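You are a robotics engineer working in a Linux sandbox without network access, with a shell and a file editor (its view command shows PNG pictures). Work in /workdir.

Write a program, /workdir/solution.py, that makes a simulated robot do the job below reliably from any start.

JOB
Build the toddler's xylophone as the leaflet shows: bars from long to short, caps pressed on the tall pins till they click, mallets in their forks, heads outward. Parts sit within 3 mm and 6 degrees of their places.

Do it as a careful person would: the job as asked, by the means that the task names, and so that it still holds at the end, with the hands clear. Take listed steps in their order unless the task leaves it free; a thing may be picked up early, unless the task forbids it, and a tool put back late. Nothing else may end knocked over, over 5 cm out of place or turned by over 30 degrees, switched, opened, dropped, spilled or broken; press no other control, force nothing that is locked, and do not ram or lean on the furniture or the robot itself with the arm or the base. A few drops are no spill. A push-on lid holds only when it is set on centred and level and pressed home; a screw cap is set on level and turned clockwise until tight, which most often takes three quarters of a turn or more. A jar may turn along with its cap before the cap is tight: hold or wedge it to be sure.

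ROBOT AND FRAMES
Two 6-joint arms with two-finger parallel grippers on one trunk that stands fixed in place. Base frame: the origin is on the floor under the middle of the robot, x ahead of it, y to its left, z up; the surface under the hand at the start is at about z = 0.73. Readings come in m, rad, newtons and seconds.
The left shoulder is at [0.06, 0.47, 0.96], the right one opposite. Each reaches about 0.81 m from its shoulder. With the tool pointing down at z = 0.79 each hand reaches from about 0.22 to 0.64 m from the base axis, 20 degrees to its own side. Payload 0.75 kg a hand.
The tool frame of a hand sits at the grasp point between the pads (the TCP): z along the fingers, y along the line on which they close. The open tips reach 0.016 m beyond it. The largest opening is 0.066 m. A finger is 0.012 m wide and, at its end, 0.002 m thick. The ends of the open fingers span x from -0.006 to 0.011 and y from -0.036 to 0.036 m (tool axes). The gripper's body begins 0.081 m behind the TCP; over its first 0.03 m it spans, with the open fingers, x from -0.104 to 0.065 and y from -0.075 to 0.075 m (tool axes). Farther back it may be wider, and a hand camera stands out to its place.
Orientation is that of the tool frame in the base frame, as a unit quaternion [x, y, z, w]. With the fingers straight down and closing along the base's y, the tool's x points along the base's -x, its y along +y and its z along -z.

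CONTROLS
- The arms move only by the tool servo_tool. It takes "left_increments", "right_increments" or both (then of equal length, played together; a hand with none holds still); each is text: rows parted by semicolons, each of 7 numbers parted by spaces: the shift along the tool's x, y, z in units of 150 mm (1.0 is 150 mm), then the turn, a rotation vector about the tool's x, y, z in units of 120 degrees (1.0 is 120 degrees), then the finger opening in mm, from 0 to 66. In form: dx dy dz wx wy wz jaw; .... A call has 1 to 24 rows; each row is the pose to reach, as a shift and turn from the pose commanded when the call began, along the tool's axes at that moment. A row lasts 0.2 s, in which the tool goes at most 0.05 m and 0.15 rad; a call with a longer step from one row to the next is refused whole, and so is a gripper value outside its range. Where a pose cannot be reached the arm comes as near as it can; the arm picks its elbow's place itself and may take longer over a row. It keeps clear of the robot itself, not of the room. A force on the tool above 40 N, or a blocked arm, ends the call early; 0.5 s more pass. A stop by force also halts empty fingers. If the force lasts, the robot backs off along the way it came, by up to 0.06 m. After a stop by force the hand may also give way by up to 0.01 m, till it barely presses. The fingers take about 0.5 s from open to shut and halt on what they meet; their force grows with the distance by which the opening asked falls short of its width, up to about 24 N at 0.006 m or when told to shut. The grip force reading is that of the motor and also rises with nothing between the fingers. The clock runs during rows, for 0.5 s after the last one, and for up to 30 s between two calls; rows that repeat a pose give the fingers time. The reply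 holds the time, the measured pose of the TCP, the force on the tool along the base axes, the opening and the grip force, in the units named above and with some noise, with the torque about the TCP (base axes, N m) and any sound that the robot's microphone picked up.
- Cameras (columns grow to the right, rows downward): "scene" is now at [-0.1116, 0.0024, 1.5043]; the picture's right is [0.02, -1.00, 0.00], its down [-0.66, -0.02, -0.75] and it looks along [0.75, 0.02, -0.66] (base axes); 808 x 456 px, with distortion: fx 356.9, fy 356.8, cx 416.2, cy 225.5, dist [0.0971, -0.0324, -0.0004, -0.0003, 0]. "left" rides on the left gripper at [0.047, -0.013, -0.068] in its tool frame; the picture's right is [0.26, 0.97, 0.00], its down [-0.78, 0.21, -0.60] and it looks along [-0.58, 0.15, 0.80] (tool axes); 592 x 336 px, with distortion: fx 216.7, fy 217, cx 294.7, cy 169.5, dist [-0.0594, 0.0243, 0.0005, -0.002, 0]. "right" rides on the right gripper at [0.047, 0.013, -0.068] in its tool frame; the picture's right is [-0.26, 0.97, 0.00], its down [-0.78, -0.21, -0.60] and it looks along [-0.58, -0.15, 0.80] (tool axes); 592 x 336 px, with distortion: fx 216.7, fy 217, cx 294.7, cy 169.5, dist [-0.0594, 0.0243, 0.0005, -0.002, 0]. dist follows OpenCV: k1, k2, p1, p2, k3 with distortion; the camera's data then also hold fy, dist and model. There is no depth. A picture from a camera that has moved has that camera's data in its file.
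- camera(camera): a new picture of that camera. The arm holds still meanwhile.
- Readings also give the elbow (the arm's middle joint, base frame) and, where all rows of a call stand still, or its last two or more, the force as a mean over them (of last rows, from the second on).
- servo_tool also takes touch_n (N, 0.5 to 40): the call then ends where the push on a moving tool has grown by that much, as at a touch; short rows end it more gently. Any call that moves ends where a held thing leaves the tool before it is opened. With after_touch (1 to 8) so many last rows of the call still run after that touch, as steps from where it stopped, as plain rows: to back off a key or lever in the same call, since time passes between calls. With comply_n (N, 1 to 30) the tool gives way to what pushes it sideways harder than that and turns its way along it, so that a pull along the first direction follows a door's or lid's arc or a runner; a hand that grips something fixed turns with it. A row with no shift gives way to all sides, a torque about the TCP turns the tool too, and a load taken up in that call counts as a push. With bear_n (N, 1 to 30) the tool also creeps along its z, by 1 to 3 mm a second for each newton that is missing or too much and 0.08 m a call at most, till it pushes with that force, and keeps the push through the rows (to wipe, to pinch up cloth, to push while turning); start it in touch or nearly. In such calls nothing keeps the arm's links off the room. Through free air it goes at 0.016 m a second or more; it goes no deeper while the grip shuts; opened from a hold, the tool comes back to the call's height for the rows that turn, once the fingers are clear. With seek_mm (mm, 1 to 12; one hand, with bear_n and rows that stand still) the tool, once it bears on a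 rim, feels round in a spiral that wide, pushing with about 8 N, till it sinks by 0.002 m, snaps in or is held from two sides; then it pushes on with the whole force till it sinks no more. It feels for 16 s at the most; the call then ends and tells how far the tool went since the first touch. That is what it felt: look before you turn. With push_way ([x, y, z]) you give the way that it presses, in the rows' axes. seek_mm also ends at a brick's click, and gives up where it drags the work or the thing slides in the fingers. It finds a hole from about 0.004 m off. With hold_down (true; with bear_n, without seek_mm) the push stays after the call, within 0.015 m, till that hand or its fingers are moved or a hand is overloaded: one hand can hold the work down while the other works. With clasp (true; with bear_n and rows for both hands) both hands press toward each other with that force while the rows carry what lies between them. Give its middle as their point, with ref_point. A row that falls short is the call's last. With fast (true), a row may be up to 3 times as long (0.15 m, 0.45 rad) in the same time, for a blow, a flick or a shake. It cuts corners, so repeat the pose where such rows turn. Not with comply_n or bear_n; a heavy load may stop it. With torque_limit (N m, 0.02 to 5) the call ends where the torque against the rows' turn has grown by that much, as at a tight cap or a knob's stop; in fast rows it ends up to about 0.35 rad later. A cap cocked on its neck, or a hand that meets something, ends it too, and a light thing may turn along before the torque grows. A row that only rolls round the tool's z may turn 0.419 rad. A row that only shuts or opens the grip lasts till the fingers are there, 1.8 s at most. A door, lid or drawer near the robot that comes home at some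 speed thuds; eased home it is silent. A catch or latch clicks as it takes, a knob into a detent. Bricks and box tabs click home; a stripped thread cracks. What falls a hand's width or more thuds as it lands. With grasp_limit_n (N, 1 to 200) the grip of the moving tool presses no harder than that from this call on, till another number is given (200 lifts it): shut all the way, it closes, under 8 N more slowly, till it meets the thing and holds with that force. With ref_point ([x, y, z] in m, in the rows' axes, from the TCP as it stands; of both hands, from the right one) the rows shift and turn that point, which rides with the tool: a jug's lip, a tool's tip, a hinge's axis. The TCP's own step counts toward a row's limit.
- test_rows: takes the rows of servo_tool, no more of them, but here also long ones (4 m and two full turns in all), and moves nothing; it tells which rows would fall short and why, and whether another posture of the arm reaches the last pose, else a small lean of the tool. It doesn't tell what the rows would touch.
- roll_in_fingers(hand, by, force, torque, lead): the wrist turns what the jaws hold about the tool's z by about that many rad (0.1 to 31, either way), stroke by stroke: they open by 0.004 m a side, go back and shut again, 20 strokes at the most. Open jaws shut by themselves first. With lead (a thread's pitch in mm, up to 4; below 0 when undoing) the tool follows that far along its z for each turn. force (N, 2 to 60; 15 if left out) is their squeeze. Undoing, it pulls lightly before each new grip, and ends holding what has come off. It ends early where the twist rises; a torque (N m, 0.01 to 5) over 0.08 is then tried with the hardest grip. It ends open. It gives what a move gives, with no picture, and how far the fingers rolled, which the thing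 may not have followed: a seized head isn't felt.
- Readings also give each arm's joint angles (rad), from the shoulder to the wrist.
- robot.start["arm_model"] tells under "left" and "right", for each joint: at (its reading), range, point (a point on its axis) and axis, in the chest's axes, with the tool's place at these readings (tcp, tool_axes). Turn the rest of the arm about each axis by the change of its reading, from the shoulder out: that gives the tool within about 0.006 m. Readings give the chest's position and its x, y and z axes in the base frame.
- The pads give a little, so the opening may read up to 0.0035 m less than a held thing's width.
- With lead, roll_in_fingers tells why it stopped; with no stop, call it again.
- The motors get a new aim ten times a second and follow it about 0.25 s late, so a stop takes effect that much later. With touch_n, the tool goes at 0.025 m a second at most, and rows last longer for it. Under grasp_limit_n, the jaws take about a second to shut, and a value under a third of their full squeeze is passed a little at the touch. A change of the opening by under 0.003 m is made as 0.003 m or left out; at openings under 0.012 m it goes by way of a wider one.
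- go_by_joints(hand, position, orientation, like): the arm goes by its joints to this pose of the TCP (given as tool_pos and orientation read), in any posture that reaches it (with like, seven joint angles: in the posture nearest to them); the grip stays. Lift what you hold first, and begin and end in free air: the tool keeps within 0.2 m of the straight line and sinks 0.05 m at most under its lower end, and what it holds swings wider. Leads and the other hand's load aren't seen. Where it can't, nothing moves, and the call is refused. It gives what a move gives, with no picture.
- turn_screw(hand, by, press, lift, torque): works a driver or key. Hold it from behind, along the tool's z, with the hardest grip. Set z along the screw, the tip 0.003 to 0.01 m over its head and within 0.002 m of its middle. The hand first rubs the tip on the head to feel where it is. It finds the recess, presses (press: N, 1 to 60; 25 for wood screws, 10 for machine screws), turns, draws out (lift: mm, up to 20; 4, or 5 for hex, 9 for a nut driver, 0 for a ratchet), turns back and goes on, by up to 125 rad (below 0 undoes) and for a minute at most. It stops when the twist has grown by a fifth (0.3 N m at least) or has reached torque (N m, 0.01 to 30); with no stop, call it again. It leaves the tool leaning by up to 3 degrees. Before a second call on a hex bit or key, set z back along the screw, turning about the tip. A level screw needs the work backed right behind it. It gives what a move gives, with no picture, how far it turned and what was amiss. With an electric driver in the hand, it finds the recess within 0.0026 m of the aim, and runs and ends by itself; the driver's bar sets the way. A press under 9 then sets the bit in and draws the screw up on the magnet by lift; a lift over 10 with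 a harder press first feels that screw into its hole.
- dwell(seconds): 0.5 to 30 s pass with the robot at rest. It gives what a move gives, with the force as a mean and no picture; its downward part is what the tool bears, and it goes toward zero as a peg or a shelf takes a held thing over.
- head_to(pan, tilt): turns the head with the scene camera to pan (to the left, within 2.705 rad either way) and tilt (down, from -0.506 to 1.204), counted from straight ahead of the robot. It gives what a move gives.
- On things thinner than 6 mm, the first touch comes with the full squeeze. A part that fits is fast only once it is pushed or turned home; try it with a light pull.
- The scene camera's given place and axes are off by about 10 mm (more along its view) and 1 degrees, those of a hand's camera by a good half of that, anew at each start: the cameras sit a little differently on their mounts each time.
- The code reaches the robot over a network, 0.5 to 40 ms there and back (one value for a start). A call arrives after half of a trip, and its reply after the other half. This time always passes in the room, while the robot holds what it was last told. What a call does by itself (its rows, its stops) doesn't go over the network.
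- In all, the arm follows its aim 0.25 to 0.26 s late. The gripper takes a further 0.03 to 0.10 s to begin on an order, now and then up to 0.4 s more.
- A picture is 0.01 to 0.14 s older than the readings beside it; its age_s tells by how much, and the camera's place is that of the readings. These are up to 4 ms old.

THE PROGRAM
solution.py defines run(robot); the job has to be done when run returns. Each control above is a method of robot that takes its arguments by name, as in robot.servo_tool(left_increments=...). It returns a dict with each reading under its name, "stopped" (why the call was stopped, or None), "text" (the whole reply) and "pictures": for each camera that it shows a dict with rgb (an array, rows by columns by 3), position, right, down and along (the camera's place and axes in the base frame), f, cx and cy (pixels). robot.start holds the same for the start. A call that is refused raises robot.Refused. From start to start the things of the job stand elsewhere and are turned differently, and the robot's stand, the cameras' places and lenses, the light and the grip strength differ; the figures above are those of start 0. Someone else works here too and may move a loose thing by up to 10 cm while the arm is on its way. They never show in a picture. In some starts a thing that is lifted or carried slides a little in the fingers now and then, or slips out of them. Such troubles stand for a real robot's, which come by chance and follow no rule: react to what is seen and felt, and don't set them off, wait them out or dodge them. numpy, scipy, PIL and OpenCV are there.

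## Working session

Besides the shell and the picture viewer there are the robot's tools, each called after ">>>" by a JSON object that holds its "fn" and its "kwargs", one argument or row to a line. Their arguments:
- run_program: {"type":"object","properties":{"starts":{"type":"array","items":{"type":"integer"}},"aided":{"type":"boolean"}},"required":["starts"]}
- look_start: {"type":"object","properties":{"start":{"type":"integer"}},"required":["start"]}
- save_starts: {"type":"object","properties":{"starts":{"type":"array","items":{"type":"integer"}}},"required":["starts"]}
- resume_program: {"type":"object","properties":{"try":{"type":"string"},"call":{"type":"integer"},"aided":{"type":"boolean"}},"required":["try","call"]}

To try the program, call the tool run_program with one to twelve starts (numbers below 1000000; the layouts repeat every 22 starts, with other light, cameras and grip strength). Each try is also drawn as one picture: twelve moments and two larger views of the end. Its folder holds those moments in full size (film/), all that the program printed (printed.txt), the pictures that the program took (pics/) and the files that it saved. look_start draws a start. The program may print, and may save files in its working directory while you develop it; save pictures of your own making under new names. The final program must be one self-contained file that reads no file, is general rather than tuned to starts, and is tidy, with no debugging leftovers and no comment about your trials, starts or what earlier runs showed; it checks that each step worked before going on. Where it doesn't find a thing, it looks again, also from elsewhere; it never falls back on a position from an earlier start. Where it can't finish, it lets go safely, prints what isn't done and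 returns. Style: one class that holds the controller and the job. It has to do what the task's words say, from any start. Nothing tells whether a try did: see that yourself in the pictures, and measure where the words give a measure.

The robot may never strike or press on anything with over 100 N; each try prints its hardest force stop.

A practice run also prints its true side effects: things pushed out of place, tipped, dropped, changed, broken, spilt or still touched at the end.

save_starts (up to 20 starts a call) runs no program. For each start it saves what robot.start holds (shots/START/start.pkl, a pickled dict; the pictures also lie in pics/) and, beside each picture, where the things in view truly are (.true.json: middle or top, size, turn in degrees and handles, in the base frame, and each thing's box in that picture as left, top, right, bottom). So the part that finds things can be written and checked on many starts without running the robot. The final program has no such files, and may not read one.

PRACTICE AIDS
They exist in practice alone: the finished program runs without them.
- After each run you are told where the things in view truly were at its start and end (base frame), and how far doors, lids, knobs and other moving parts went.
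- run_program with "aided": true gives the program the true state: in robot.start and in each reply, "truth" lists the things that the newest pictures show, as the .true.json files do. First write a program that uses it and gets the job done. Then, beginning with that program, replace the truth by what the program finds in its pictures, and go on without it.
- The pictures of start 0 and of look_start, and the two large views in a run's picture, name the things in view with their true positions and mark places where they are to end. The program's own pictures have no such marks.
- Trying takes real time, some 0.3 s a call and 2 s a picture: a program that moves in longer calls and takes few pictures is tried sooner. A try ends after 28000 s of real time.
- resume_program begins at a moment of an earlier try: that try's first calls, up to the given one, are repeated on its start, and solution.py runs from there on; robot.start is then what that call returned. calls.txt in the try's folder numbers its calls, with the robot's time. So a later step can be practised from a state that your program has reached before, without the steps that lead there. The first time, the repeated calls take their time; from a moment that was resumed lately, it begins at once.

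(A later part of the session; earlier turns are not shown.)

```bash
cd /workdir; for d in runs/033*; do echo $d $(grep -c ' DONE' $d/o.txt); grep -h 'SETBACK\|SHOVE\|STOPPED\|EXC\|FAILED' $d/o.txt | cut -c1-180; done
```

```text
runs/033_start100 18
runs/033_start101 18
247 410 SHOVE purple bar right [ 587.2 -511.8   -2.7    0.1    0.2    0.3] [ 537.5 -477.3   14.5] az -90 tilt 25 xz 0.42 way [  0.2 -36.   -0. ] end [ 588.6 -521.2   -3.5    0.    
runs/033_start102 18
60 115 SETBACK the red bar isn't as it was
278 481 SHOVE pink bar left [739.4 255.4  -2.5   0.1   0.1  95.1] [727.4 286.5  16.1] az 0 tilt 35 xz 0.57 way [  0. 110.   0.] end [739.4 365.4  -3.5   0.    0.   95.1]
296 520 SHOVE pink bar left [736.3 346.8  -2.    0.2   0.2  91.1] [726.9 375.6  16.6] az 15 tilt 35 xz 0.57 way [  0. 110.   0.] end [736.3 456.8  -3.5   0.    0.   91.1]
314 559 SHOVE pink bar left [741.1 441.3  -2.4  -0.2  -0.3  95.5] [729.3 470.   16.2] az 15 tilt 35 xz 0.57 way [-15.  26.   0.] end [726.1 467.3  -3.5   0.    0.   95.5]
341 614 SETBACK the fingers don't get down round the pink bar
733 1275 STOPPED servo_tool stopped in row 8 (left hand): the held thing left the tool; the commanded pose is now the measured one []
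733 1275 SETBACK a move was cut short: stopped in row 8 (left hand): the held thing left the tool; the commanded pose is now the measured one
runs/033_start103 18
41 77 SETBACK the red bar isn't as it was
293 509 STOPPED servo_tool stopped in row 14 (right hand): the held thing left the tool; the commanded pose is now the measured one []
293 509 SETBACK a move was cut short: stopped in row 14 (right hand): the held thing left the tool; the commanded pose is now the measured one
318 553 SETBACK the purple bar doesn't go over its pins
426 728 SETBACK the cap isn't as it was
429 732 SETBACK the cap isn't as it was
713 1200 SETBACK the mallet can't be made out in the fingers
716 1203 SETBACK the mallet can't be made out in the fingers
719 1207 SETBACK the mallet can't be made out in the fingers
runs/033_start104 7
50 88 STOPPED servo_tool stopped in row 8 (right hand): the held thing left the tool; the commanded pose is now the measured one []
50 88 SETBACK a move was cut short: stopped in row 8 (right hand): the held thing left the tool; the commanded pose is now the measured one
76 132 SETBACK the red bar isn't as it was
79 138 SETBACK the red bar isn't as it was
81 145 STOPPED servo_tool None ["left hand out of reach, approached as far as the arm can: row 20 (row 20: the arm would meet the robot's body; short by 0.006 m and 0.0 rad)"]
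81 145 SETBACK a move was cut short: out of reach
84 148 SETBACK no hand can take the red bar there
85 152 STOPPED servo_tool None ["left hand out of reach, approached as far as the arm can: row 4 (row 4: the arm would meet the robot's body; short by 0.005 m and 0.052 rad)"]
85 152 SETBACK a move was cut short: out of reach
86 154 STOPPED go_by_joints stopped (left hand): the arm was blocked (hand on the robot's body); the commanded pose is now the measured one []
88 156 SETBACK no hand can take the red bar there
89 159 STOPPED servo_tool None ["left hand out of reach, approached as far as the arm can: row 4 (row 4: the arm would meet the robot's body; short by 0.006 m and 0.017 rad)"]
89 159 SETBACK a move was cut short: out of reach
91 161 STOPPED servo_tool None ["left hand out of reach, approached as far as the arm can: row 2 (row 2: the arm would meet the robot's body; short by 0.005 m and 0.0 rad)"]
91 161 SETBACK a move was cut short: out of reach
94 165 SETBACK no hand can take the red bar there
95 168 STOPPED servo_tool None ["left hand out of reach, approached as far as the arm can: row 4 (row 4: the arm would meet the robot's body; short by 0.003 m and 0.052 rad)"]
95 168 SETBACK a move was cut short: out of reach
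96 170 STOPPED go_by_joints stopped (left hand): the arm was blocked (hand on the robot's body); the commanded pose is now the measured one []
98 171 SETBACK no hand can take the red bar there
100 175 SETBACK no hand can take the red bar there
101 179 STOPPED servo_tool None ["left hand out of reach, approached as far as the arm can: row 4 (row 4: the arm would meet the robot's body; short by 0.004 m and 0.0 rad)"]
101 179 SETBACK a move was cut short: out of reach
104 182 SETBACK no hand can take the red bar there
105 186 STOPPED servo_tool stopped in row 6 (left hand): the arm was blocked (arm near the robot's body); the commanded pose is now the measured one ["left hand out of reach, appro
105 186 SETBACK a move was cut short: stopped in row 6 (left hand): the arm was blocked (arm near the robot's body); the commanded pose is now the measured one
107 189 STOPPED servo_tool None ["left hand out of reach, approached as far as the arm can: row 4 (row 4: the arm would meet the robot's body; short by 0.003 m and 0.14 rad)"]
107 189 SETBACK a move was cut short: out of reach
109 192 STOPPED servo_tool None ["left hand out of reach, approached as far as the arm can: row 4 (row 4: the arm would meet the robot's body; short by 0.005 m and 0.157 rad)"]
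109 192 SETBACK a move was cut short: out of reach
109 192 FAILED the red bar
349 585 STOPPED servo_tool None ["left hand out of reach, approached as far as the arm can: row 8 (row 8: the arm would meet the robot's body; short by 0.012 m and 0.017 rad)"]
349 585 SETBACK a move was cut short: out of reach
351 588 STOPPED servo_tool None ["left hand out of reach, approached as far as the arm can: row 8 (row 8: the arm would meet the robot's body; short by 0.005 m and 0.087 rad)"]
351 588 SETBACK a move was cut short: out of reach
352 589 STOPPED go_by_joints stopped (left hand): the arm was blocked (hand on the robot's body); the commanded pose is now the measured one []
353 591 STOPPED servo_tool None ["left hand out of reach, approached as far as the arm can: row 6 (row 6: the arm would meet the robot's body; short by 0.002 m and 0.087 rad)"]
353 591 SETBACK a move was cut short: out of reach
355 593 STOPPED servo_tool None ["left hand out of reach, approached as far as the arm can: row 4 (row 4: the arm would meet the robot's body; short by 0.004 m and 0.017 rad)"]
355 593 SETBACK a move was cut short: out of reach
356 594 STOPPED go_by_joints stopped (left hand): the arm was blocked (hand on the robot's body); the commanded pose is now the measured one []
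357 596 STOPPED servo_tool None ["left hand out of reach, approached as far as the arm can: row 4 (row 4: the arm would meet the robot's body; short by 0.005 m and 0.0 rad)"]
357 596 SETBACK a move was cut short: out of reach
358 597 STOPPED go_by_joints stopped (left hand): the arm was blocked (hand on the robot's body); the commanded pose is now the measured one []
360 598 SETBACK no hand can take the red bar there
362 602 SETBACK no hand can take the red bar there
364 606 SETBACK no hand can take the red bar there
366 610 SETBACK no hand can take the red bar there
368 614 SETBACK no hand can take the red bar there
370 618 SETBACK no hand can take the red bar there
372 622 SETBACK no hand can take the red bar there
374 626 SETBACK no hand can take the red bar there
376 630 SETBACK no hand can take the red bar there
378 633 SETBACK no hand can take the red bar there
380 637 SETBACK no hand can take the red bar there
382 641 SETBACK no hand can take the red bar there
384 644 SETBACK no hand can take the red bar there
384 644 FAILED the red bar
runs/033_start93 18
runs/033_start94 18
475 770 STOPPED servo_tool stopped in row 9 (left hand): the held thing left the tool; the commanded pose is now the measured one []
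475 770 SETBACK a move was cut short: stopped in row 9 (left hand): the held thing left the tool; the commanded pose is now the measured one
runs/033_start95 18
runs/033_start96 18
524 857 SETBACK the frame isn't where it was
556 919 SETBACK the mallet can't be made out in the fingers
566 933 SETBACK the mallet can't be made out in the fingers
571 940 SETBACK the mallet can't be made out in the fingers
runs/033_start97 18
runs/033_start98 18
171 297 STOPPED servo_tool stopped in row 1 (right hand): the force on the tool passed its limit at 40 N (the readings are from after the stop); the commanded pose is now the measu
171 297 SETBACK a move was cut short: stopped in row 1 (right hand): the force on the tool passed its limit at 40 N (the readings are from after the stop); the commanded pose is no
175 303 SETBACK the green bar isn't as it was
178 308 SHOVE green bar right [ 367.6 -245.7   -3.2   -0.2   -0.3   90. ] [ 362.7 -279.2   16.8] az -45 tilt 25 xz 0.42 way [-26.1 -14.8   0. ] end [ 341.5 -260.5   -3.5    0.     
442 763 SETBACK the cap isn't as it was
537 939 SETBACK the cap can't be lined up
runs/033_start99 18
225 393 SETBACK the teal bar doesn't go over its pins
254 444 SETBACK the teal bar doesn't go over its pins
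```

```bash
cd /workdir; grep -v '  frame' runs/033_start104/o.txt | cut -c1-200 | head -70; echo ...; tail -30 runs/033_start104/o.txt | cut -c1-200; cat runs/033_start104/printed.txt
```

```text
39 57 found red bar [ 480.5 -387.     6.5    0.1    0.    87.8] 0.96 164
39 57 found orange bar [596.  250.6   5.    0.    0.  177. ] 1.00 164
39 57 found yellow bar [601.2 462.9   6.3   0.    0.1 103.3] 1.00 114
39 57 found green bar [ 682.1 -377.2    5.5   -0.    -0.1  171.2] 0.99 155
39 57 found teal bar [ 553.6 -275.2    6.6    0.     0.   101.2] 1.00 140
39 57 found blue bar [679.9 408.3   2.7  -0.    0.   97.2] 0.98 143
39 57 found purple bar [ 542.1 -427.6    6.4    0.    -0.    93.2] 1.00 140
39 57 found pink bar [453.6 445.2   5.5   0.    0.1 157.7] 0.98 135
39 57 found cap [368.1  53.4  -2.   -0.    0.   -0. ] 1.00 58
39 57 found cap [589.  295.    7.   -0.1  -0.    0. ] 1.00 58
39 57 found cap [683.3 308.1   7.   -0.    0.   -0. ] 1.00 58
39 57 found cap [ 461.2 -262.     7.    -0.    -0.     0. ] 1.00 58
39 57 found cap [ 438.1 -315.1    7.     0.    -0.    -0. ] 1.00 58
39 57 found cap [393.7 284.1   7.   -0.    0.   -0. ] 1.00 58
39 57 found cap [ 384.9 -275.1    7.    -0.     0.    -0. ] 1.00 58
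39 57 found cap [ 368.3 -197.9   -2.    -0.     0.     0. ] 1.00 47
39 57 found mallet [677.4 178.4  12.6   0.   -0.   90.1] 0.97 151
39 57 found mallet [ 679.3 -147.4   12.5    0.     0.   -90. ] 0.91 150
39 57 route red bar right rest [ 280.  -120.    -3.5   -0.    -0.   -90. ] cost 1.30 [ 480.8 -381.8   17.7] az -92 tilt 30 xz 0.50 lee 0.44
41 72   check red bar [ 481.  -386.5    6.     0.2    0.    87.8] d [ 0.4  0.5 -0.6] 1.00 150
46 81   check red bar [ 480.5 -386.2    6.1   -0.3    0.1   87.9] d [-0.5  0.2  0.2] 1.00 136
48 84   gripped w 22.9 short 0.8 [2.  0.  0.4]
49 85 route red bar right rest [ 280.  -120.    -3.5    0.    -0.   -90. ] cost 1.30 [ 280.  -116.7    8.4] az -90 tilt 30 xz 0.50 lee 0.32
50 88 STOPPED servo_tool stopped in row 8 (right hand): the held thing left the tool; the commanded pose is now the measured one []
50 88 KEY heard thud
50 88 SETBACK a move was cut short: stopped in row 8 (right hand): the held thing left the tool; the commanded pose is now the measured one
57 96 found red bar [ 415.3 -329.8    6.8    0.    -0.    87.2] 0.98 152
57 96 route red bar right rest [280.  120.   -3.5   0.   -0.   90. ] cost 1.46 [ 414.6 -345.    18. ] az 87 tilt 30 xz 0.50 lee 0.44
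59 103   check red bar [ 415.4 -330.4    6.6    0.     0.    87.4] d [ 0.1 -0.5 -0.2] 1.00 140
62 107   check red bar [ 415.6 -330.3    6.1    0.1    0.    87.4] d [ 0.2  0.1 -0.5] 1.00 129
64 110   gripped w 23.1 short -0.2 [-1.2 -0.  -0.7]
65 111 route red bar right rest [280.  120.   -3.5   0.    0.   90. ] cost 1.29 [280.  103.4   7.7] az 90 tilt 30 xz 0.50 lee 0.26
67 116   held d [-0.5  0.4 -0.4] [-0.3  0.1  0.4] 0.97 96
73 124 route red bar left final cost 0.05 [281.7 116.8   7.7] az 90 tilt 30 xz 0.50 lee 0.32
76 132   check red bar None
76 132 found red bar [259.  106.8  -4.   -0.3  -0.   90. ] 0.99 133
76 132 SETBACK the red bar isn't as it was
77 134 route red bar left final cost 4.52 [260.4 113.9   4.4] az -108 tilt 45 xz 0.71 lee 0.46
79 138   check red bar None
79 138 found red bar [205.4  72.6  -3.8   0.    0.   89.5] 1.00 107
79 138 SETBACK the red bar isn't as it was
81 145 STOPPED servo_tool None ["left hand out of reach, approached as far as the arm can: row 20 (row 20: the arm would meet the robot's body; short by 0.006 m and 0.0 rad)"]
81 145 SETBACK a move was cut short: out of reach
84 148   check red bar [205.6  72.5  -3.7  -0.2  -0.1  89.4] d [ 0.2 -0.1 -0.1] 0.99 169
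84 148 SETBACK no hand can take the red bar there
85 152 STOPPED servo_tool None ["left hand out of reach, approached as far as the arm can: row 4 (row 4: the arm would meet the robot's body; short by 0.005 m and 0.052 rad)"]
85 152 SETBACK a move was cut short: out of reach
86 154 STOPPED go_by_joints stopped (left hand): the arm was blocked (hand on the robot's body); the commanded pose is now the measured one []
88 156   check red bar [205.1  72.8  -3.9  -0.3  -0.1  89.5] d [-0.4  0.3 -0.3] 0.99 159
88 156 SETBACK no hand can take the red bar there
89 159 STOPPED servo_tool None ["left hand out of reach, approached as far as the arm can: row 4 (row 4: the arm would meet the robot's body; short by 0.006 m and 0.017 rad)"]
89 159 SETBACK a move was cut short: out of reach
91 161 STOPPED servo_tool None ["left hand out of reach, approached as far as the arm can: row 2 (row 2: the arm would meet the robot's body; short by 0.005 m and 0.0 rad)"]
91 161 SETBACK a move was cut short: out of reach
94 165   check red bar [205.5  73.   -3.5  -0.3   0.   89.6] d [0.3 0.2 0.2] 0.99 158
94 165 SETBACK no hand can take the red bar there
95 168 STOPPED servo_tool None ["left hand out of reach, approached as far as the arm can: row 4 (row 4: the arm would meet the robot's body; short by 0.003 m and 0.052 rad)"]
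95 168 SETBACK a move was cut short: out of reach
96 170 STOPPED go_by_joints stopped (left hand): the arm was blocked (hand on the robot's body); the commanded pose is now the measured one []
98 171   check red bar [205.4  73.   -3.8  -0.3   0.1  89.5] d [-0.1 -0.1 -0.3] 1.00 160
98 171 SETBACK no hand can take the red bar there
100 175   check red bar [205.   73.1  -3.7  -0.3   0.1  89.5] d [-0.4  0.2  0.1] 1.00 160
100 175 SETBACK no hand can take the red bar there
101 179 STOPPED servo_tool None ["left hand out of reach, approached as far as the arm can: row 4 (row 4: the arm would meet the robot's body; short by 0.004 m and 0.0 rad)"]
101 179 SETBACK a move was cut short: out of reach
104 182   check red bar [205.8  73.1  -3.6  -0.2   0.1  89.5] d [ 0.8 -0.1  0.1] 0.98 137
104 182 SETBACK no hand can take the red bar there
105 186 STOPPED servo_tool stopped in row 6 (left hand): the arm was blocked (arm near the robot's body); the commanded pose is now the measured one ["left hand out of reach, approached as far as the 
105 186 SETBACK a move was cut short: stopped in row 6 (left hand): the arm was blocked (arm near the robot's body); the commanded pose is now the measured one
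107 189 STOPPED servo_tool None ["left hand out of reach, approached as far as the arm can: row 4 (row 4: the arm would meet the robot's body; short by 0.003 m and 0.14 rad)"]
...
357 596 SETBACK a move was cut short: out of reach
358 597 STOPPED go_by_joints stopped (left hand): the arm was blocked (hand on the robot's body); the commanded pose is now the measured one []
360 598   check red bar [204.4  73.5  -3.3  -0.2   0.1  89.5] d [-1.3  0.4  0.3] 1.00 160
360 598 SETBACK no hand can take the red bar there
362 602   check red bar [204.9  73.9  -3.5  -0.2   0.1  89.5] d [ 0.4  0.4 -0.2] 1.00 158
362 602 SETBACK no hand can take the red bar there
364 606   check red bar [204.6  74.   -3.3  -0.3   0.   89.5] d [-0.3  0.   0.2] 1.00 170
364 606 SETBACK no hand can take the red bar there
366 610   check red bar [204.9  73.7  -3.2  -0.2   0.   89.5] d [ 0.3 -0.2  0.1] 1.00 134
366 610 SETBACK no hand can take the red bar there
368 614   check red bar [204.9  73.7  -3.3  -0.2   0.   89.6] d [ 0.  -0.1 -0.1] 1.00 146
368 614 SETBACK no hand can take the red bar there
370 618   check red bar [204.5  73.7  -3.5  -0.2   0.   89.5] d [-0.4  0.  -0.2] 1.00 160
370 618 SETBACK no hand can take the red bar there
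372 622   check red bar [204.6  73.8  -3.3  -0.3  -0.   89.5] d [0.1 0.  0.2] 1.00 170
372 622 SETBACK no hand can take the red bar there
374 626   check red bar [204.5  73.8  -3.2  -0.2  -0.   89.5] d [-0.1  0.   0.1] 1.00 160
374 626 SETBACK no hand can take the red bar there
376 630   check red bar [204.3  73.7  -3.6  -0.3   0.   89.6] d [-0.2 -0.  -0.3] 0.99 158
376 630 SETBACK no hand can take the red bar there
378 633   check red bar [204.8  73.8  -3.3  -0.5  -0.1  89.5] d [0.5 0.1 0.3] 0.99 169
378 633 SETBACK no hand can take the red bar there
380 637   check red bar [204.8  74.   -3.6  -0.4  -0.2  89.5] d [-0.   0.2 -0.2] 0.99 152
380 637 SETBACK no hand can take the red bar there
382 641   check red bar [204.8  73.7  -3.3  -0.5  -0.2  89.5] d [-0.  -0.3  0.3] 0.99 169
382 641 SETBACK no hand can take the red bar there
384 644   check red bar [204.9  73.8  -3.2  -0.5  -0.2  89.5] d [0.1 0.1 0.1] 1.00 160
384 644 SETBACK no hand can take the red bar there
384 644 FAILED the red bar
385 648 real 800 s, in calls 705 s
undone 11
```

View /workdir/runs/033_start104/film.png

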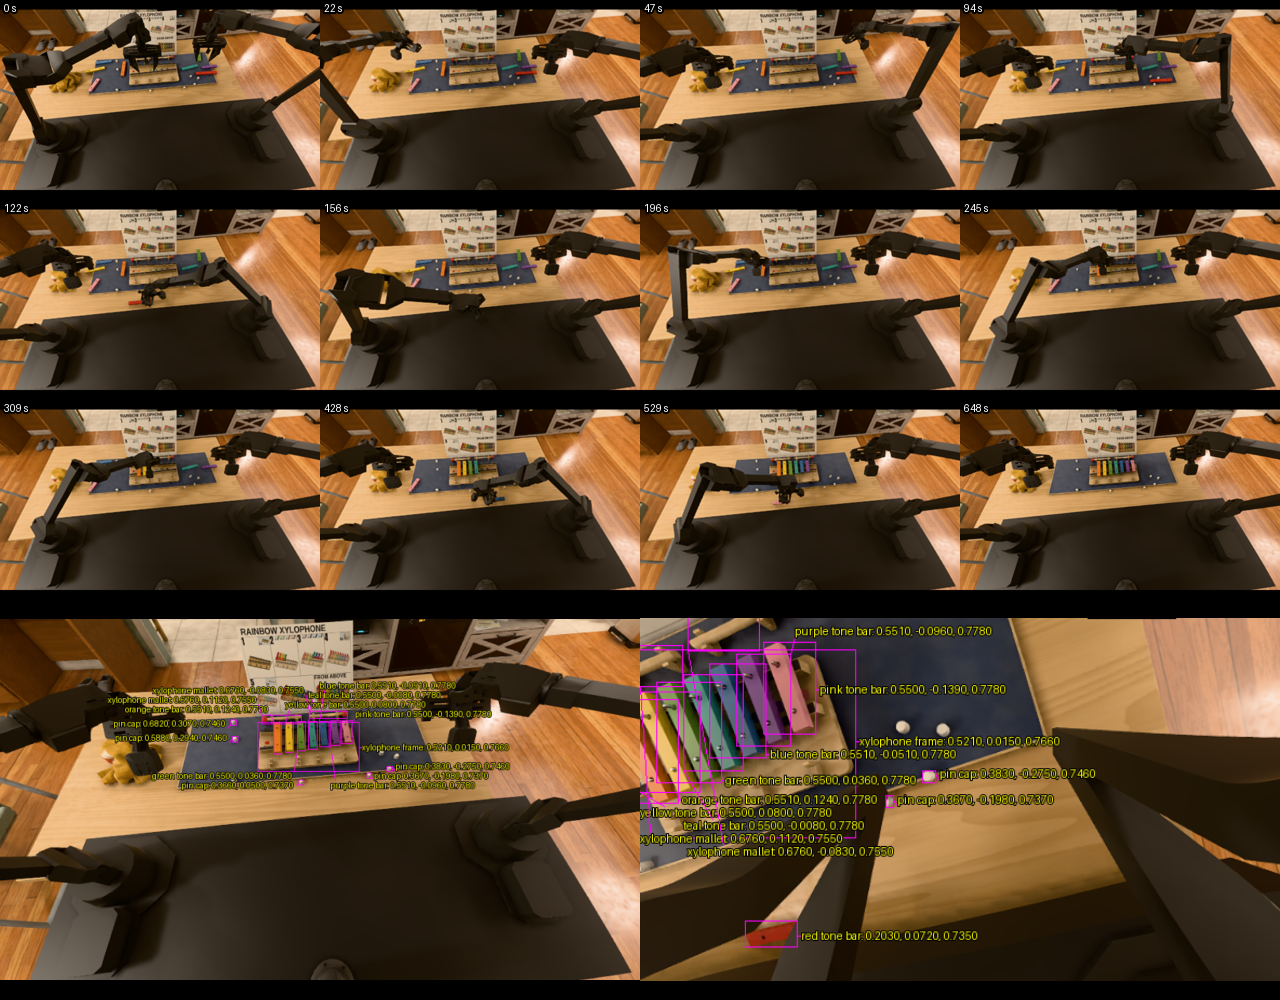

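```bash
cd /workdir; cat src/a_geometry.py src/b_models.py
```

```text
"""Builds the toy xylophone: bars on the pins, caps on the tall pins, mallets in the forks.

The arms' readings are calibrated against the xylophone's frame, and every part is measured
with a hand camera before it is gripped and again in the grip. Lengths are in metres; the
world's axes are those of the robot's base, with z counted from the top of the mat.
"""
from contextlib import suppress
from functools import partial
from itertools import product
from types import SimpleNamespace

import cv2
import numpy as np
from scipy import ndimage
from scipy.spatial.transform import Rotation

MM = 0.001
DEG = np.pi / 180
EX, EY, EZ = np.eye(3)


# ---------------------------------------------------------------- poses

def turn(vector):
    return Rotation.from_rotvec(vector).as_matrix()


def about(axis, angle):
    return turn(np.multiply.outer(angle, axis))


def pose(rotation, position):
    shape = np.broadcast_shapes(np.shape(rotation)[:-2], np.shape(position)[:-1])
    T = np.zeros(shape + (4, 4))
    T[..., :3, :3], T[..., :3, 3], T[..., 3, 3] = rotation, position, 1
    return T


def shift(x=0.0, y=0.0, z=0.0):
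    return pose(np.eye(3), [x, y, z])


def flat(x, y, z, yaw):
    return pose(about(EZ, yaw), [x, y, z])


def heading(T):
    return np.arctan2(T[1, 0], T[0, 0])


def inv(T):
    return np.linalg.inv(T)


def apply(T, points):
    return np.asarray(points) @ np.swapaxes(T[..., :3, :3], -1, -2) + (
        T[:3, 3] if T.ndim == 2 else T[..., None, :3, 3])


def from_twist(x):
    return pose(turn(x[..., 3:]), x[..., :3])


def to_twist(T):
    return np.concatenate([T[..., :3, 3], Rotation.from_matrix(T[..., :3, :3]).as_rotvec()], -1)


def stride(poses):
    """The steps from pose to pose, as shares of what a plain row of the servo may be."""
    steps = to_twist(inv(poses[:-1]) @ poses[1:])
    return np.maximum(length(steps[:, :3]) / 0.05, length(steps[:, 3:]) / 0.15)


def length(v):
    return np.linalg.norm(v, axis=-1)


def unit(v):
    return v / np.maximum(length(v), 1e-12)[..., None]


def grid(*axes):
    """All combinations of the values, one to a row."""
    return np.stack(np.meshgrid(*axes, indexing="ij"), -1).reshape(-1, len(axes))


def lack(value, ample):
    """A cost that rises from 0 to 1 as the value falls from ample to nothing, and is endless below that."""
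    return np.where(value > 0, (1 - np.minimum(value / ample, 1)) ** 2, np.inf)


def cheapest_few(costs, count):
    """The numbers of the least costs that aren't endless."""
    return np.argsort(costs)[:min(count, np.isfinite(costs).sum())]


def spread(millimetres, degrees):
    """Covariance of a pose from its standard deviations."""
    return np.diag(np.r_[np.ones(3) * millimetres * MM, np.ones(3) * degrees * DEG] ** 2)


def spread_in(R, millimetres, degrees):
    """The same in a thing's own axes R, from standard deviations along the outer axes."""
    both = np.kron(np.eye(2), R[:3, :3])
    return both.T @ spread(np.array(millimetres), np.array(degrees)) @ both


def leaning(azimuth, tilt):
    """The tool's axes when it leans by tilt toward azimuth, with its camera on top."""
    return about(EZ, azimuth) @ about(EY, -np.asarray(tilt)) @ np.diag([1.0, -1.0, -1.0])


# ---------------------------------------------------------------- the arms

HANDS = ("left", "right")
SIDE = {"left": 1, "right": -1}
SHOULDER = {"left": np.array([0.06, 0.47, 0.96]), "right": np.array([0.06, -0.47, 0.96])}
UPPER_ARM, FOREARM, HAND_LENGTH = 0.3059, 0.3, 0.2
JOINT_LOW = np.array([-1.7, -1.0, 0.22, -2.2, 0.25, -3.0])
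JOINT_HIGH = np.array([1.7, 1.40, 2.7, 2.2, 2.1, 3.0])
JOINT_SPARE = np.array([0.1, 0.014, 0.12, 0.3, 0.15, 0.04])      # beyond the working range, short of the stops
JOINT_STIFFNESS = np.array([280, 280, 250, 85, 70, 70])          # N m per rad
JOINT_ZERO = np.array([0, 0.1974, -0.1974, 0, 0, 0])
MOUNT = {"left": from_twist(np.r_[0.0474, -0.013, -0.0677, np.radians([-31.15, -23.96, 72.41])]),
         "right": from_twist(np.r_[0.0474, 0.013, -0.0677, np.radians([-25.7, -33.38, 100.81])])}


def joint_signs(hand):
    return np.where([1, 0, 0, 1, 0, 1], -SIDE[hand], 1)


def forward(hand, q):
    """The tool's pose in the base frame. The joints turn about z, y, y, z, y, z in turn."""
    upper = about(EZ, q[..., 0]) @ about(EY, q[..., 1])
    fore = upper @ about(EY, q[..., 2])
    tool = fore @ about(EZ, q[..., 3]) @ about(EY, q[..., 4]) @ about(EZ, q[..., 5])
    reach = UPPER_ARM * upper[..., 2] + FOREARM * fore[..., 2] + HAND_LENGTH * tool[..., 2]
    return pose(tool, SHOULDER[hand] + reach)


def inverse(hand, T):
    """Joint angles for a tool pose, elbow up. Out of reach, the elbow's angle is negative."""
    wrist = T[..., :3, 3] - HAND_LENGTH * T[..., :3, 2] - SHOULDER[hand]
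    waist = np.arctan2(wrist[..., 1], wrist[..., 0])
    cosine = ((wrist ** 2).sum(-1) - UPPER_ARM ** 2 - FOREARM ** 2) / (2 * UPPER_ARM * FOREARM)
    elbow = np.arccos(np.clip(cosine, -1, 1)) - np.maximum(cosine - 1, 0)
    shoulder = (np.arctan2(length(wrist[..., :2]), wrist[..., 2])
                - np.arctan2(FOREARM * np.sin(elbow), UPPER_ARM + FOREARM * np.cos(elbow)))
    R = about(EY, -shoulder - elbow) @ about(EZ, -waist) @ T[..., :3, :3]
    return np.stack([waist, shoulder, elbow, np.arctan2(R[..., 1, 2], R[..., 0, 2]),
                     np.arccos(np.clip(R[..., 2, 2], -1, 1)), np.arctan2(R[..., 2, 1], -R[..., 2, 0])], -1)


def leeway(q):
    """How far the joints are from the ends of their working range."""
    return np.minimum(q - JOINT_LOW, JOINT_HIGH - q).min(-1)


def sagging(q):
    """By how much each joint's trail is scaled: the shoulder's grows with the arm's outreach."""
    scale = np.ones_like(q)
    scale[..., 1] = np.maximum(0.3, (np.sin(q[..., 1]) + np.sin(q[..., 1] + q[..., 2])) / 1.85)
    return scale


def raised(hand, q, height):
    """Joint angles for the tool that much higher, and drawn in a little."""
    T = forward(hand, q)
    inward = unit((SHOULDER[hand] - T[:3, 3]) * [1, 1, 0])
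    above = inverse(hand, shift(*(height * (EZ + 0.25 * inward))) @ T)
    above[5] = q[5] + (above[5] - q[5] + np.pi) % (2 * np.pi) - np.pi
    return np.clip(above, JOINT_LOW, JOINT_HIGH)


def lookout(hand, spot):
    azimuth, tilt, x, y, z = spot
    return pose(leaning(SIDE[hand] * azimuth * DEG, tilt * DEG), [x, SIDE[hand] * y, z])


# ---------------------------------------------------------------- shapes of the things
# The frame's own axes: x away from the robot, y to the left, origin under the plate's middle.

MAT_HEIGHT, TABLE, MAT_BORDER = 0.739, -9 * MM, 7 * MM
PLATE_NEAR, PLATE_FAR, PLATE_HALF_WIDTH = -91.1 * MM, 93 * MM, 185 * MM
PLATE_BOTTOM, PLATE_TOP = 2.2 * MM, 14.2 * MM
PLATE_TAPER = 0.0435                                         # the slope of its far edge
BAR_NAMES = ("red", "orange", "yellow", "green", "teal", "blue", "purple", "pink")
BAR_LENGTH = 0.16 * 2 ** (-np.array([0, 2, 4, 5, 7, 9, 11, 12]) / 24)
BAR_WIDTH, BAR_THICKNESS, HOLE_RADIUS = 24 * MM, 11 * MM, 3.5 * MM
HOLE_OFFSET = 0.276 * BAR_LENGTH
SLOT_X, SLOT_Y = 33.4 * MM, (3.5 - np.arange(8)) * 44 * MM
DOT_RADIUS = 8.7 * MM
RAILS = ((70.85 * MM, 0.0435), (-3.93 * MM, -0.0443))        # x at the middle, and slope
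RAIL_TOP, RAIL_HALF_LENGTH, FELT_HALF_WIDTH = 32.9 * MM, 175.8 * MM, 6 * MM
BAR_SEAT, TALL_PIN, SHORT_PIN = RAIL_TOP + 6.5 * MM, RAIL_TOP + 22 * MM, RAIL_TOP + 16 * MM
CAP_RADIUS, CAP_HEIGHT, CAP_SEAT = 8 * MM, 14 * MM, RAIL_TOP + 20 * MM
FORK_X, FORK_Y, FORK_SEAT = -74.5 * MM, (35 * MM, 135 * MM), 15.5 * MM
HEAD_Y, HEAD_RADIUS, HANDLE_RADIUS, HANDLE_LENGTH = 165.3 * MM, 13 * MM, 6.05 * MM, 148 * MM

WOOD = np.array([185.0, 150.0, 100.0])
DOT_COLOURS = np.array([[170, 35, 20], [205, 115, 15], [195, 160, 30], [80, 125, 40],
                        [45, 125, 105], [45, 80, 120], [110, 60, 120], [195, 125, 115]], float)
BAR_HUES = np.array([9, 27.5, 44.4, 88, 167, 208.5, 292, 359])
BAR_SATURATIONS = np.array([0.86, 0.82, 0.71, 0.59, 0.54, 0.42, 0.34, 0.31])
BAR_CHROMAS = np.array([145, 160, 150, 72, 68, 60, 42, 62])


def box(T, half):
    return SimpleNamespace(T=T, half=np.asarray(half, float))


def moved(T, boxes):
    return [box(T @ b.T, b.half) for b in boxes]


TRUNK_PLATE = box(shift(), [0.19, 1, 0.11])


def leaflet_box(mat):
    """The leaflet stands behind the mat's middle and leans back."""
    foot = mat.T @ pose(about(EY, 15 * DEG), [mat.half[0] + 5 * MM, 0, 0])
    return box(foot @ shift(0.03, 0, 0.13), [0.03, 0.19, 0.14])


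def fork_boxes(x, y, floor):
    return [box(shift(x, y, floor + 11 * MM), np.array([12.5, 5, 11]) * MM)]


def plate_boxes():
    return [box(shift(-3 * MM, 0, PLATE_TOP / 2), [88 * MM, PLATE_HALF_WIDTH, PLATE_TOP / 2]),
            box(flat(PLATE_FAR - 10 * MM, 0, PLATE_TOP / 2, -PLATE_TAPER), [10 * MM, PLATE_HALF_WIDTH, PLATE_TOP / 2])]


def rail_boxes():
    return [box(flat(x, 0, RAIL_TOP / 2, -slope), [7 * MM, RAIL_HALF_LENGTH, RAIL_TOP / 2]) for x, slope in RAILS]


def frame_boxes():
    """What stands on the plate: rails, pins and forks."""
    boxes = rail_boxes()
    for y, offset in zip(SLOT_Y, HOLE_OFFSET):
        for x, top in ((SLOT_X + offset, TALL_PIN), (SLOT_X - offset, SHORT_PIN)):
            boxes.append(box(shift(x, y, (top + RAIL_TOP) / 2), [2.5 * MM, 2.5 * MM, (top - RAIL_TOP) / 2]))
    for y in FORK_Y:
        boxes += fork_boxes(FORK_X, y, PLATE_TOP) + fork_boxes(FORK_X, -y, PLATE_TOP)
    return boxes


def bar_boxes(index):
    return [box(np.eye(4), [BAR_LENGTH[index] / 2, BAR_WIDTH / 2, BAR_THICKNESS / 2])]


def cap_boxes():
    return [box(np.eye(4), [0.9 * CAP_RADIUS, 0.9 * CAP_RADIUS, CAP_HEIGHT / 2])]


def mallet_boxes():
    """The mallet's origin is the middle of its head; the handle points along -x."""
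    return [box(np.eye(4), [0.9 * HEAD_RADIUS] * 3),
            box(shift(-HANDLE_LENGTH / 2), [HANDLE_LENGTH / 2, HANDLE_RADIUS, HANDLE_RADIUS])]


def corners_of(boxes):
    return np.array([apply(b.T, grid(*[(-1, 1)] * 3) * b.half) for b in boxes])


def finger_pieces(jaw):
    """The fingers as convex pieces of eight corners each, in the tool's axes, tips first."""
    # Each cut: z, the x of its lower side, and x and y of its upper inner and outer corner.
    cuts = np.array([[16, -1, 9.1, -0.2, 9.1, 2], [-16, -12.4, 19, 2.5, 15.8, 15.7],
                     [-45, -22.6, 27, 5.5, 21.5, 30], [-72, -27, 27, 10, 24, 36]]) * MM
    rings = np.stack([cuts[:, [1, 3, 0]], cuts[:, [1, 5, 0]], cuts[:, [2, 3, 0]], cuts[:, [4, 5, 0]]], 1) + jaw / 2 * EY
    return np.array([rings[k:k + 2].reshape(8, 3) * [1, side, 1] for k in range(3) for side in (1, -1)])


def body_pieces(hand):
    """The rest of the hand, a little larger than life: rail, motor, wrist, camera and camera block."""
    spans = np.array([[[-30, 30], [-79, 79], [-105, -69]], [[-30, 30], [-28, 28], [-150, -100]],
                      [[-45, 45], [-45, 45], [-240, -140]], [[25, 65], [0, 26 * SIDE[hand]], [-88, -62]],
                      [[-85, -25], [-15, 15], [-145, -115]]]) * MM
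    block = box(pose(about(EY, 25 * DEG), np.array([-88, 0, -117]) * MM), np.array([24, 24, 17]) * MM)
    return np.concatenate([[grid(*span) for span in spans], corners_of([block])])


def clearances(pieces, poses, boxes, enough=0.04):
    """For each pose, the least gap between the convex pieces and the boxes (by separating axes)."""
    back = inv(np.array([b.T for b in boxes]))
    halves = np.array([b.half for b in boxes])
    ends = np.array([(a, a + bit) for bit in (1, 2, 4) for a in range(8) if not a & bit]).T
    middles = pieces.mean(1)
    reach = length(pieces - middles[:, None]).max(1) + enough
    gaps = np.full(len(poses), enough)
    for first in range(0, len(poses), 100):
        in_boxes = back @ poses[first:first + 100, None]
        outside = np.maximum(abs(apply(in_boxes, middles)) - halves[:, None], 0)
        at, which, piece = np.nonzero(outside ** 2 @ np.ones(3) < reach ** 2)
        corners = np.swapaxes(apply(in_boxes[at, which], pieces[piece]), 0, 1).copy()
        rough = (np.maximum(corners.min(0), -corners.max(0)) - halves[which]).max(1)
        at, which, near, rough = (values[rough < enough] for values in (at, which, np.swapaxes(corners, 0, 1), rough))
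        edges = near[:, ends[1]] - near[:, ends[0]]
        faces = np.cross(edges[:, [0, 3, 4, 7, 0, 3]], edges[:, [4, 7, 8, 11, 8, 11]])
        axes = unit(np.concatenate([faces] + [np.cross(edges, axis) for axis in (EX, EY, EZ)], 1) + 1e-12)
        spans = near @ np.swapaxes(axes, 1, 2)
        fine = np.maximum(spans.min(1), -spans.max(1)) - (abs(axes) @ halves[which, :, None])[..., 0]
        np.minimum.at(gaps, first + at, np.maximum(fine.max(1), rough))
    return gaps


# ---------------------------------------------------------------- outlines for fitting
# An outline has a row for each point: its place, the edge's direction, the way out of the thing,
# and the mix of colours that grows outward (zeros where any change of colour will do).

def edge(a, b, outward, mix=(0, 0, 0), step=4 * MM):
    a, b = np.asarray(a, float), np.asarray(b, float)
    count = max(2, int(length(b - a) / step))
    points = a + np.outer((np.arange(count) + 0.5) / count, b - a)
    return np.c_[points, np.tile(np.r_[unit(b - a), outward, mix], (count, 1))]


def ring(centre, radius, mix=(0, 0, 0), count=16):
    angle = np.arange(count) * 2 * np.pi / count
    out = np.c_[np.cos(angle), np.sin(angle), 0 * angle]
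    return np.c_[centre + radius * out, np.cross(EZ, out), out, np.tile(mix, (count, 1))]


def carried(outline, T):
    rows = (outline.reshape(-1, 4, 3) @ T[:3, :3].T).reshape(-1, 12)
    return np.c_[rows[:, :3] + T[:3, 3], rows[:, 3:9], outline[:, 9:]]


def frame_outline(seated, eye):
    """The frame's edges and dots, with the parts that are on it."""
    rows = [carried(part.outline(apply(inv(part.seat), eye)), part.seat)[::2] for part in seated]
    widening = PLATE_TAPER * PLATE_HALF_WIDTH
    corners = np.array([[PLATE_FAR - widening, -PLATE_HALF_WIDTH, 0], [PLATE_FAR + widening, PLATE_HALF_WIDTH, 0],
                        [PLATE_NEAR, PLATE_HALF_WIDTH, 0], [PLATE_NEAR, -PLATE_HALF_WIDTH, 0]])
    for a, b in zip(corners, np.roll(corners, -1, 0)):
        rounded, out = 12 * MM * unit(b - a), np.cross(unit(b - a), EZ)
        level = EZ * (PLATE_TOP if (eye - a) @ out < 0 else PLATE_BOTTOM)
        rows.append(edge(a + rounded + level, b - rounded + level, out, (-0.8, -0.2, 0.3)))
    for x, slope in RAILS:
        middle, along = np.array([x, 0, RAIL_TOP]), RAIL_HALF_LENGTH * np.array([slope, 1, 0])
        for side in (1, -1):
            across = side * FELT_HALF_WIDTH * EX
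            rows.append(edge(middle + across - along, middle + across + along, side * EX, (0.6, 0.4, 0)))
            end = middle + side * along
            rows.append(edge(end - 4 * MM * EX, end + 4 * MM * EX, side * EY, (0.6, 0.4, 0), 2 * MM))
    for y, colour in zip(SLOT_Y, DOT_COLOURS):
        mix = WOOD - colour
        rows.append(ring([SLOT_X, y, PLATE_TOP], DOT_RADIUS, unit(mix - 0.7 * WOOD * (mix @ WOOD) / (WOOD @ WOOD))))
    return np.vstack(rows)


def finger_outline(jaw, eye):
    rows, lighter = [], (0.5, 0.3, 0.4)
    for side in (1, -1):
        def at(x, y, z):
            return np.array([x * MM, side * (jaw / 2 + y * MM), z * MM])
        rows.append(edge(at(9.5, 2.67, 14.1), at(14.26, 12.9, -9.6), EX, lighter, 1.3 * MM))
        if side * eye[1] < jaw / 2 - 2 * MM:
            rows.append(edge(at(-1.7, 0.11, 13.2), at(-16.44, 4.22, -27.7), -EX, lighter, 1.8 * MM))
            rows.append(edge(at(7.2, -0.17, 16), at(1.3, -0.17, 16), EZ, lighter, 0.9 * MM))
    return np.vstack(rows)


def bar_outline(index, eye):
    half = np.array([BAR_LENGTH[index], BAR_WIDTH, BAR_THICKNESS]) / 2
    rows = []
    for along, first, second in ((0, 1, 2), (1, 2, 0), (2, 0, 1)):
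        for signs in grid((1, -1), (1, -1)):
            out = np.zeros(3)
            out[[first, second]] = signs
            facing = (eye - out * half) * out > 0
            if facing.sum() == 1:
                reach = np.eye(3)[along] * (half - 1.5 * MM)
                rows.append(edge(out * half - reach, out * half + reach, out, step=(3 if along == 0 else 1.5) * MM))
    for end in (1, -1):
        rows.append(ring([end * HOLE_OFFSET[index], 0, np.copysign(half[2], eye[2])], HOLE_RADIUS, count=14))
    return np.vstack(rows)


def turned_outline(eye, profile, count, step):
    """The silhouette of a convex thing that is round about z. The profile gives radii and heights, upward."""
    radii, heights = np.transpose(profile)
    faces = np.vstack([[0, -1], np.c_[np.diff(heights), -np.diff(radii)], [0, 1]])
    rows = []
    for k, (radius, z) in enumerate(profile):
        rim = ring([0, 0, z], radius, count=count)
        outs = [unit(rim[:, 6:9] * sideways + EZ * upward) for sideways, upward in faces[k:k + 2]]
        rim[:, 6:9] = unit(outs[0] + outs[1])
        rows.append(rim[np.not_equal(*[((eye - rim[:, :3]) * out).sum(1) > 0 for out in outs])])
    if length(eye[:2]) > radii[0]:
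        for angle in np.arctan2(eye[1], eye[0]) + np.array([1, -1]) * np.arccos(radii[0] / length(eye[:2])):
            out = np.array([np.cos(angle), np.sin(angle), 0])
            rows.append(edge(radii[0] * out + heights[0] * EZ, radii[0] * out + heights[1] * EZ, out, step=step))
    return np.vstack(rows)


def cap_outline(eye):
    """A cap's hole is at its -z end; the other end is bevelled."""
    half = CAP_HEIGHT / 2
    rows = turned_outline(eye, ((CAP_RADIUS, -half), (CAP_RADIUS, half - 3 * MM), (0.8 * CAP_RADIUS, half)), 48, 2 * MM)
    close_above = length(eye) < 0.104 and unit(eye)[2] > 0.9
    return np.vstack([rows, ring(half * EZ, 0.8 * CAP_RADIUS, count=48)]) if close_above else rows


def mallet_outline(eye):
    lying = about(EY, -90 * DEG)
    profile = (HANDLE_RADIUS, HEAD_RADIUS + 2 * MM), (HANDLE_RADIUS, HANDLE_LENGTH)
    handle = turned_outline(eye @ lying, profile, 20, 2.5 * MM)
    handle = handle[handle[:, 2] > HEAD_RADIUS + 2.5 * MM]
    red = 0.98 * HEAD_RADIUS
    sine = red / length(eye)
    head = ring([0, 0, red * sine], red * np.sqrt(1 - sine ** 2), (-0.6, 0.8, 0), 48)
    facing = turn(unit(np.cross(EZ, eye)) * np.arccos(unit(eye)[2]))
    return np.vstack([carried(handle, pose(lying, np.zeros(3))), carried(head, pose(facing, np.zeros(3)))])


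# ---------------------------------------------------------------- the parts and their places
# A grip is the tool's pose in a part's axes. Each comes with a cost: 0 for the best of them.

PAD = np.array([4, 0, 13.5]) * MM        # the spot between the fingertips that is brought to a part's middle
TIP = np.array([0, 0, 16]) * MM          # the spot with which the shut fingers press
SIGHT = about(EY, 28 * DEG)              # turns the hand camera's line of sight to that spot onto the tool's z
JAW_SPARE = 9 * MM
BAR_BALANCE = 49 * MM                    # a bar that is held farther from its middle isn't put on its pins
BAR_SLANT = 50 * DEG                     # a bar that was taken on its edge is set down so, and falls flat
UPSIDE_DOWN = pose(about(EY, np.pi), np.zeros(3))


def bar_grips(index):
    """Grips near the middle, at the very ends for a bar close beside another, and for one that stands on its edge."""
    ends = np.outer((1, -1), BAR_LENGTH[index] / 2 - np.array([6, 16]) * MM).ravel()
    along, tilt, roll = np.vstack([
        grid(np.r_[np.arange(-35, 46, 10) * MM, ends[abs(ends) > BAR_BALANCE]], np.arange(-55, 56, 5) * DEG, [0]),
        grid(np.arange(-35, 46, 20) * MM, np.arange(-50, 51, 10) * DEG, (90 * DEG, -90 * DEG))]).T
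    grips = pose(leaning(0 * tilt, tilt), np.c_[along, 0 * along, np.where(roll, 7 * MM, 1.5 * MM)]) @ shift(*-PAD)
    return pose(about(EX, roll), np.zeros(3)) @ grips, np.minimum(((along - 5 * MM) / 0.025) ** 2, 4)


def cap_grips():
    """Grips across the cap, and by its two ends for one that lies against something."""
    higher, tilt = grid((0, 3 * MM), np.arange(-180, 180, 5) * DEG).T
    across = pose(leaning(0 * tilt, tilt), np.outer(higher * np.sign(np.cos(tilt)), EZ))
    by_ends = pose(about(EZ, np.arange(0, 15, 5) * DEG) @ about(EX, 90 * DEG), np.zeros(3))
    return np.concatenate([across, by_ends, UPSIDE_DOWN @ by_ends]) @ shift(*-PAD), np.r_[1.0 * (higher > 0), [2.5] * 6]


def mallet_grips():
    """Grips on the handle and on the head, and a coarser set of shallow ones for a mallet that lies among things."""
    along, azimuth, tilt, depth = np.vstack([
        grid(np.arange(-65, -19, 5), (0, 180), np.arange(-55, 56, 5), [4]),
        grid([0], np.arange(-90, 91, 6), np.arange(-180, 180, 6), [4]),
        grid(np.arange(-125, -19, 15), (0, 180), np.arange(-55, 56, 10), [0]),
        grid([0], np.arange(-90, 91, 12), np.arange(-180, 180, 12), [0])]).T * np.c_[[MM, DEG, DEG, MM]]
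    grips = pose(leaning(azimuth, tilt), np.outer(along, EX)) @ pose(np.eye(3), np.outer(depth, EZ) - PAD)
    pieces = np.concatenate([finger_pieces(2 * HEAD_RADIUS), body_pieces("left"), body_pieces("right")])
    clear = (along < 0) | (clearances(pieces, grips, mallet_boxes()[1:]) > 3 * MM)
    costs = np.where(along < 0, (np.minimum(along + 0.065, 0) / 0.03) ** 2, 1.5) + 2.5 * (depth == 0)
    return grips[clear], costs[clear]


def new_part(kind, index=None):
    """A part's pose T is None while it is held or isn't known; its seat is its pose on the frame.

    Its symmetries are the turns that leave it as it is, its rests the ways to set it down on a level,
    its tumbles the ways that it can have fallen, and its marks the points that have to meet the frame.
    """
    part = SimpleNamespace(kind=kind, index=index, name=kind, T=None, seat=None, in_hand=None,
                           failures=0, shoves=0, snags=0)
    yaws = np.arange(0, 360, 15) * DEG
    if kind == "bar":
        part.name, part.boxes, part.outline = BAR_NAMES[index] + " bar", bar_boxes(index), partial(bar_outline, index)
        part.grips, part.costs = bar_grips(index)
        part.symmetries = pose(about(EZ, [0, np.pi]), np.zeros(3))
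        aslant = pose(about(EZ, yaws[::2]) @ about(EX, BAR_SLANT), EZ * np.hypot(BAR_WIDTH, BAR_THICKNESS) / 2)
        part.rests = np.concatenate([pose(about(EZ, yaws[:12]), EZ * BAR_THICKNESS / 2), aslant])
        part.tumbles = about(EX, np.arange(-75, 91, 15) * DEG)
        part.marks = np.array([[end * HOLE_OFFSET[index], 0, -BAR_THICKNESS / 2] for end in (1, -1)])
    elif kind == "cap":
        part.boxes, part.outline = cap_boxes(), cap_outline
        part.grips, part.costs = cap_grips()
        part.symmetries = pose(about(EZ, yaws), np.zeros(3))
        on_its_side = pose(about(EZ, yaws) @ about(EY, 90 * DEG), EZ * CAP_RADIUS)
        part.rests = np.concatenate([[shift(z=CAP_HEIGHT / 2)], on_its_side])
        part.tumbles = part.rests[[0, *range(1, 25, 2)], :3, :3]
        part.marks = np.array([[0, 0, -CAP_HEIGHT / 2]])
    else:
        part.boxes, part.outline = mallet_boxes(), mallet_outline
        part.grips, part.costs = mallet_grips()
        part.symmetries = pose(about(EX, np.arange(0, 360, 6) * DEG), np.zeros(3))
        part.rests = pose(about(EZ, yaws) @ about(EY, (HANDLE_RADIUS - HEAD_RADIUS) / HANDLE_LENGTH), EZ * HEAD_RADIUS)
        part.tumbles = [np.eye(3)]
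        part.marks = np.array([[y - HEAD_Y, 0, 0] for y in FORK_Y])
    return part


def width_in(part, grip):
    """How wide the fingers have to be to pass the part."""
    if part.kind == "mallet":
        return 2 * np.where(apply(grip, [PAD])[..., 0, 0] > -HEAD_RADIUS, HEAD_RADIUS, HANDLE_RADIUS)
    if part.kind == "cap":
        return np.where(abs(grip[..., 2, 1]) > 0.7, CAP_HEIGHT, 2 * CAP_RADIUS)
    skew = np.round(np.arcsin(abs(grip[..., 0, 1])) / (6 * DEG)) * 6 * DEG
    return np.where(abs(grip[..., 2, 1]) > 0.8, BAR_THICKNESS, BAR_WIDTH / np.cos(skew) + 26 * MM * np.tan(skew))


def askew(tools, skew):
    """The tool's poses with the fingertips levelled and turned about the vertical."""
    across = tools[..., :3, 1]
    middle = apply(tools, [PAD])[..., 0, :] - 11 * MM * tools[..., :3, 2] * [1, 1, 0]
    swing = about(EZ, skew) @ turn(np.cross(across, unit(across * [1, 1, 0])))
    return pose(swing, middle) @ pose(np.eye(3), -middle) @ tools


def pushed(T, spot, way, radius):
    """The poses through which a thing of that radius slides from T when a finger takes a spot of it along the way."""
    poses, count = [T], max(10, int(length(way) / (4 * MM)))
    for touch in np.linspace(spot, spot + way, count, endpoint=False):
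        arm = (touch - poses[-1][:3, 3]) * [1, 1, 0]
        swing = np.cross(arm, way / count)[2] / (radius ** 2 + arm @ arm)
        poses.append(flat(*(touch + way / count), swing) @ shift(*-touch) @ poses[-1])
    return poses[2:]


def new_places():
    """The places on the frame in the order of the leaflet. The caps go on from the middle outward."""
    def place(kind, index, name, seat):
        return SimpleNamespace(kind=kind, index=index, name=name, seat=seat,
                               part=None, meant=None, clicked=False, done=False)

    bars = [place("bar", k, f"the {name} bar", shift(SLOT_X, SLOT_Y[k], BAR_SEAT))
            for k, name in enumerate(BAR_NAMES)]
    caps = [place("cap", k, f"the {BAR_NAMES[k]} bar's cap", shift(SLOT_X + HOLE_OFFSET[k], SLOT_Y[k], CAP_SEAT))
            for k in (3, 4, 2, 5, 1, 6, 0, 7)]
    mallets = [place("mallet", None, f"the {hand} mallet",
                     flat(FORK_X, side * HEAD_Y, PLATE_TOP + FORK_SEAT, side * np.pi / 2))
               for hand, side in SIDE.items()]
    return bars + caps + mallets
```

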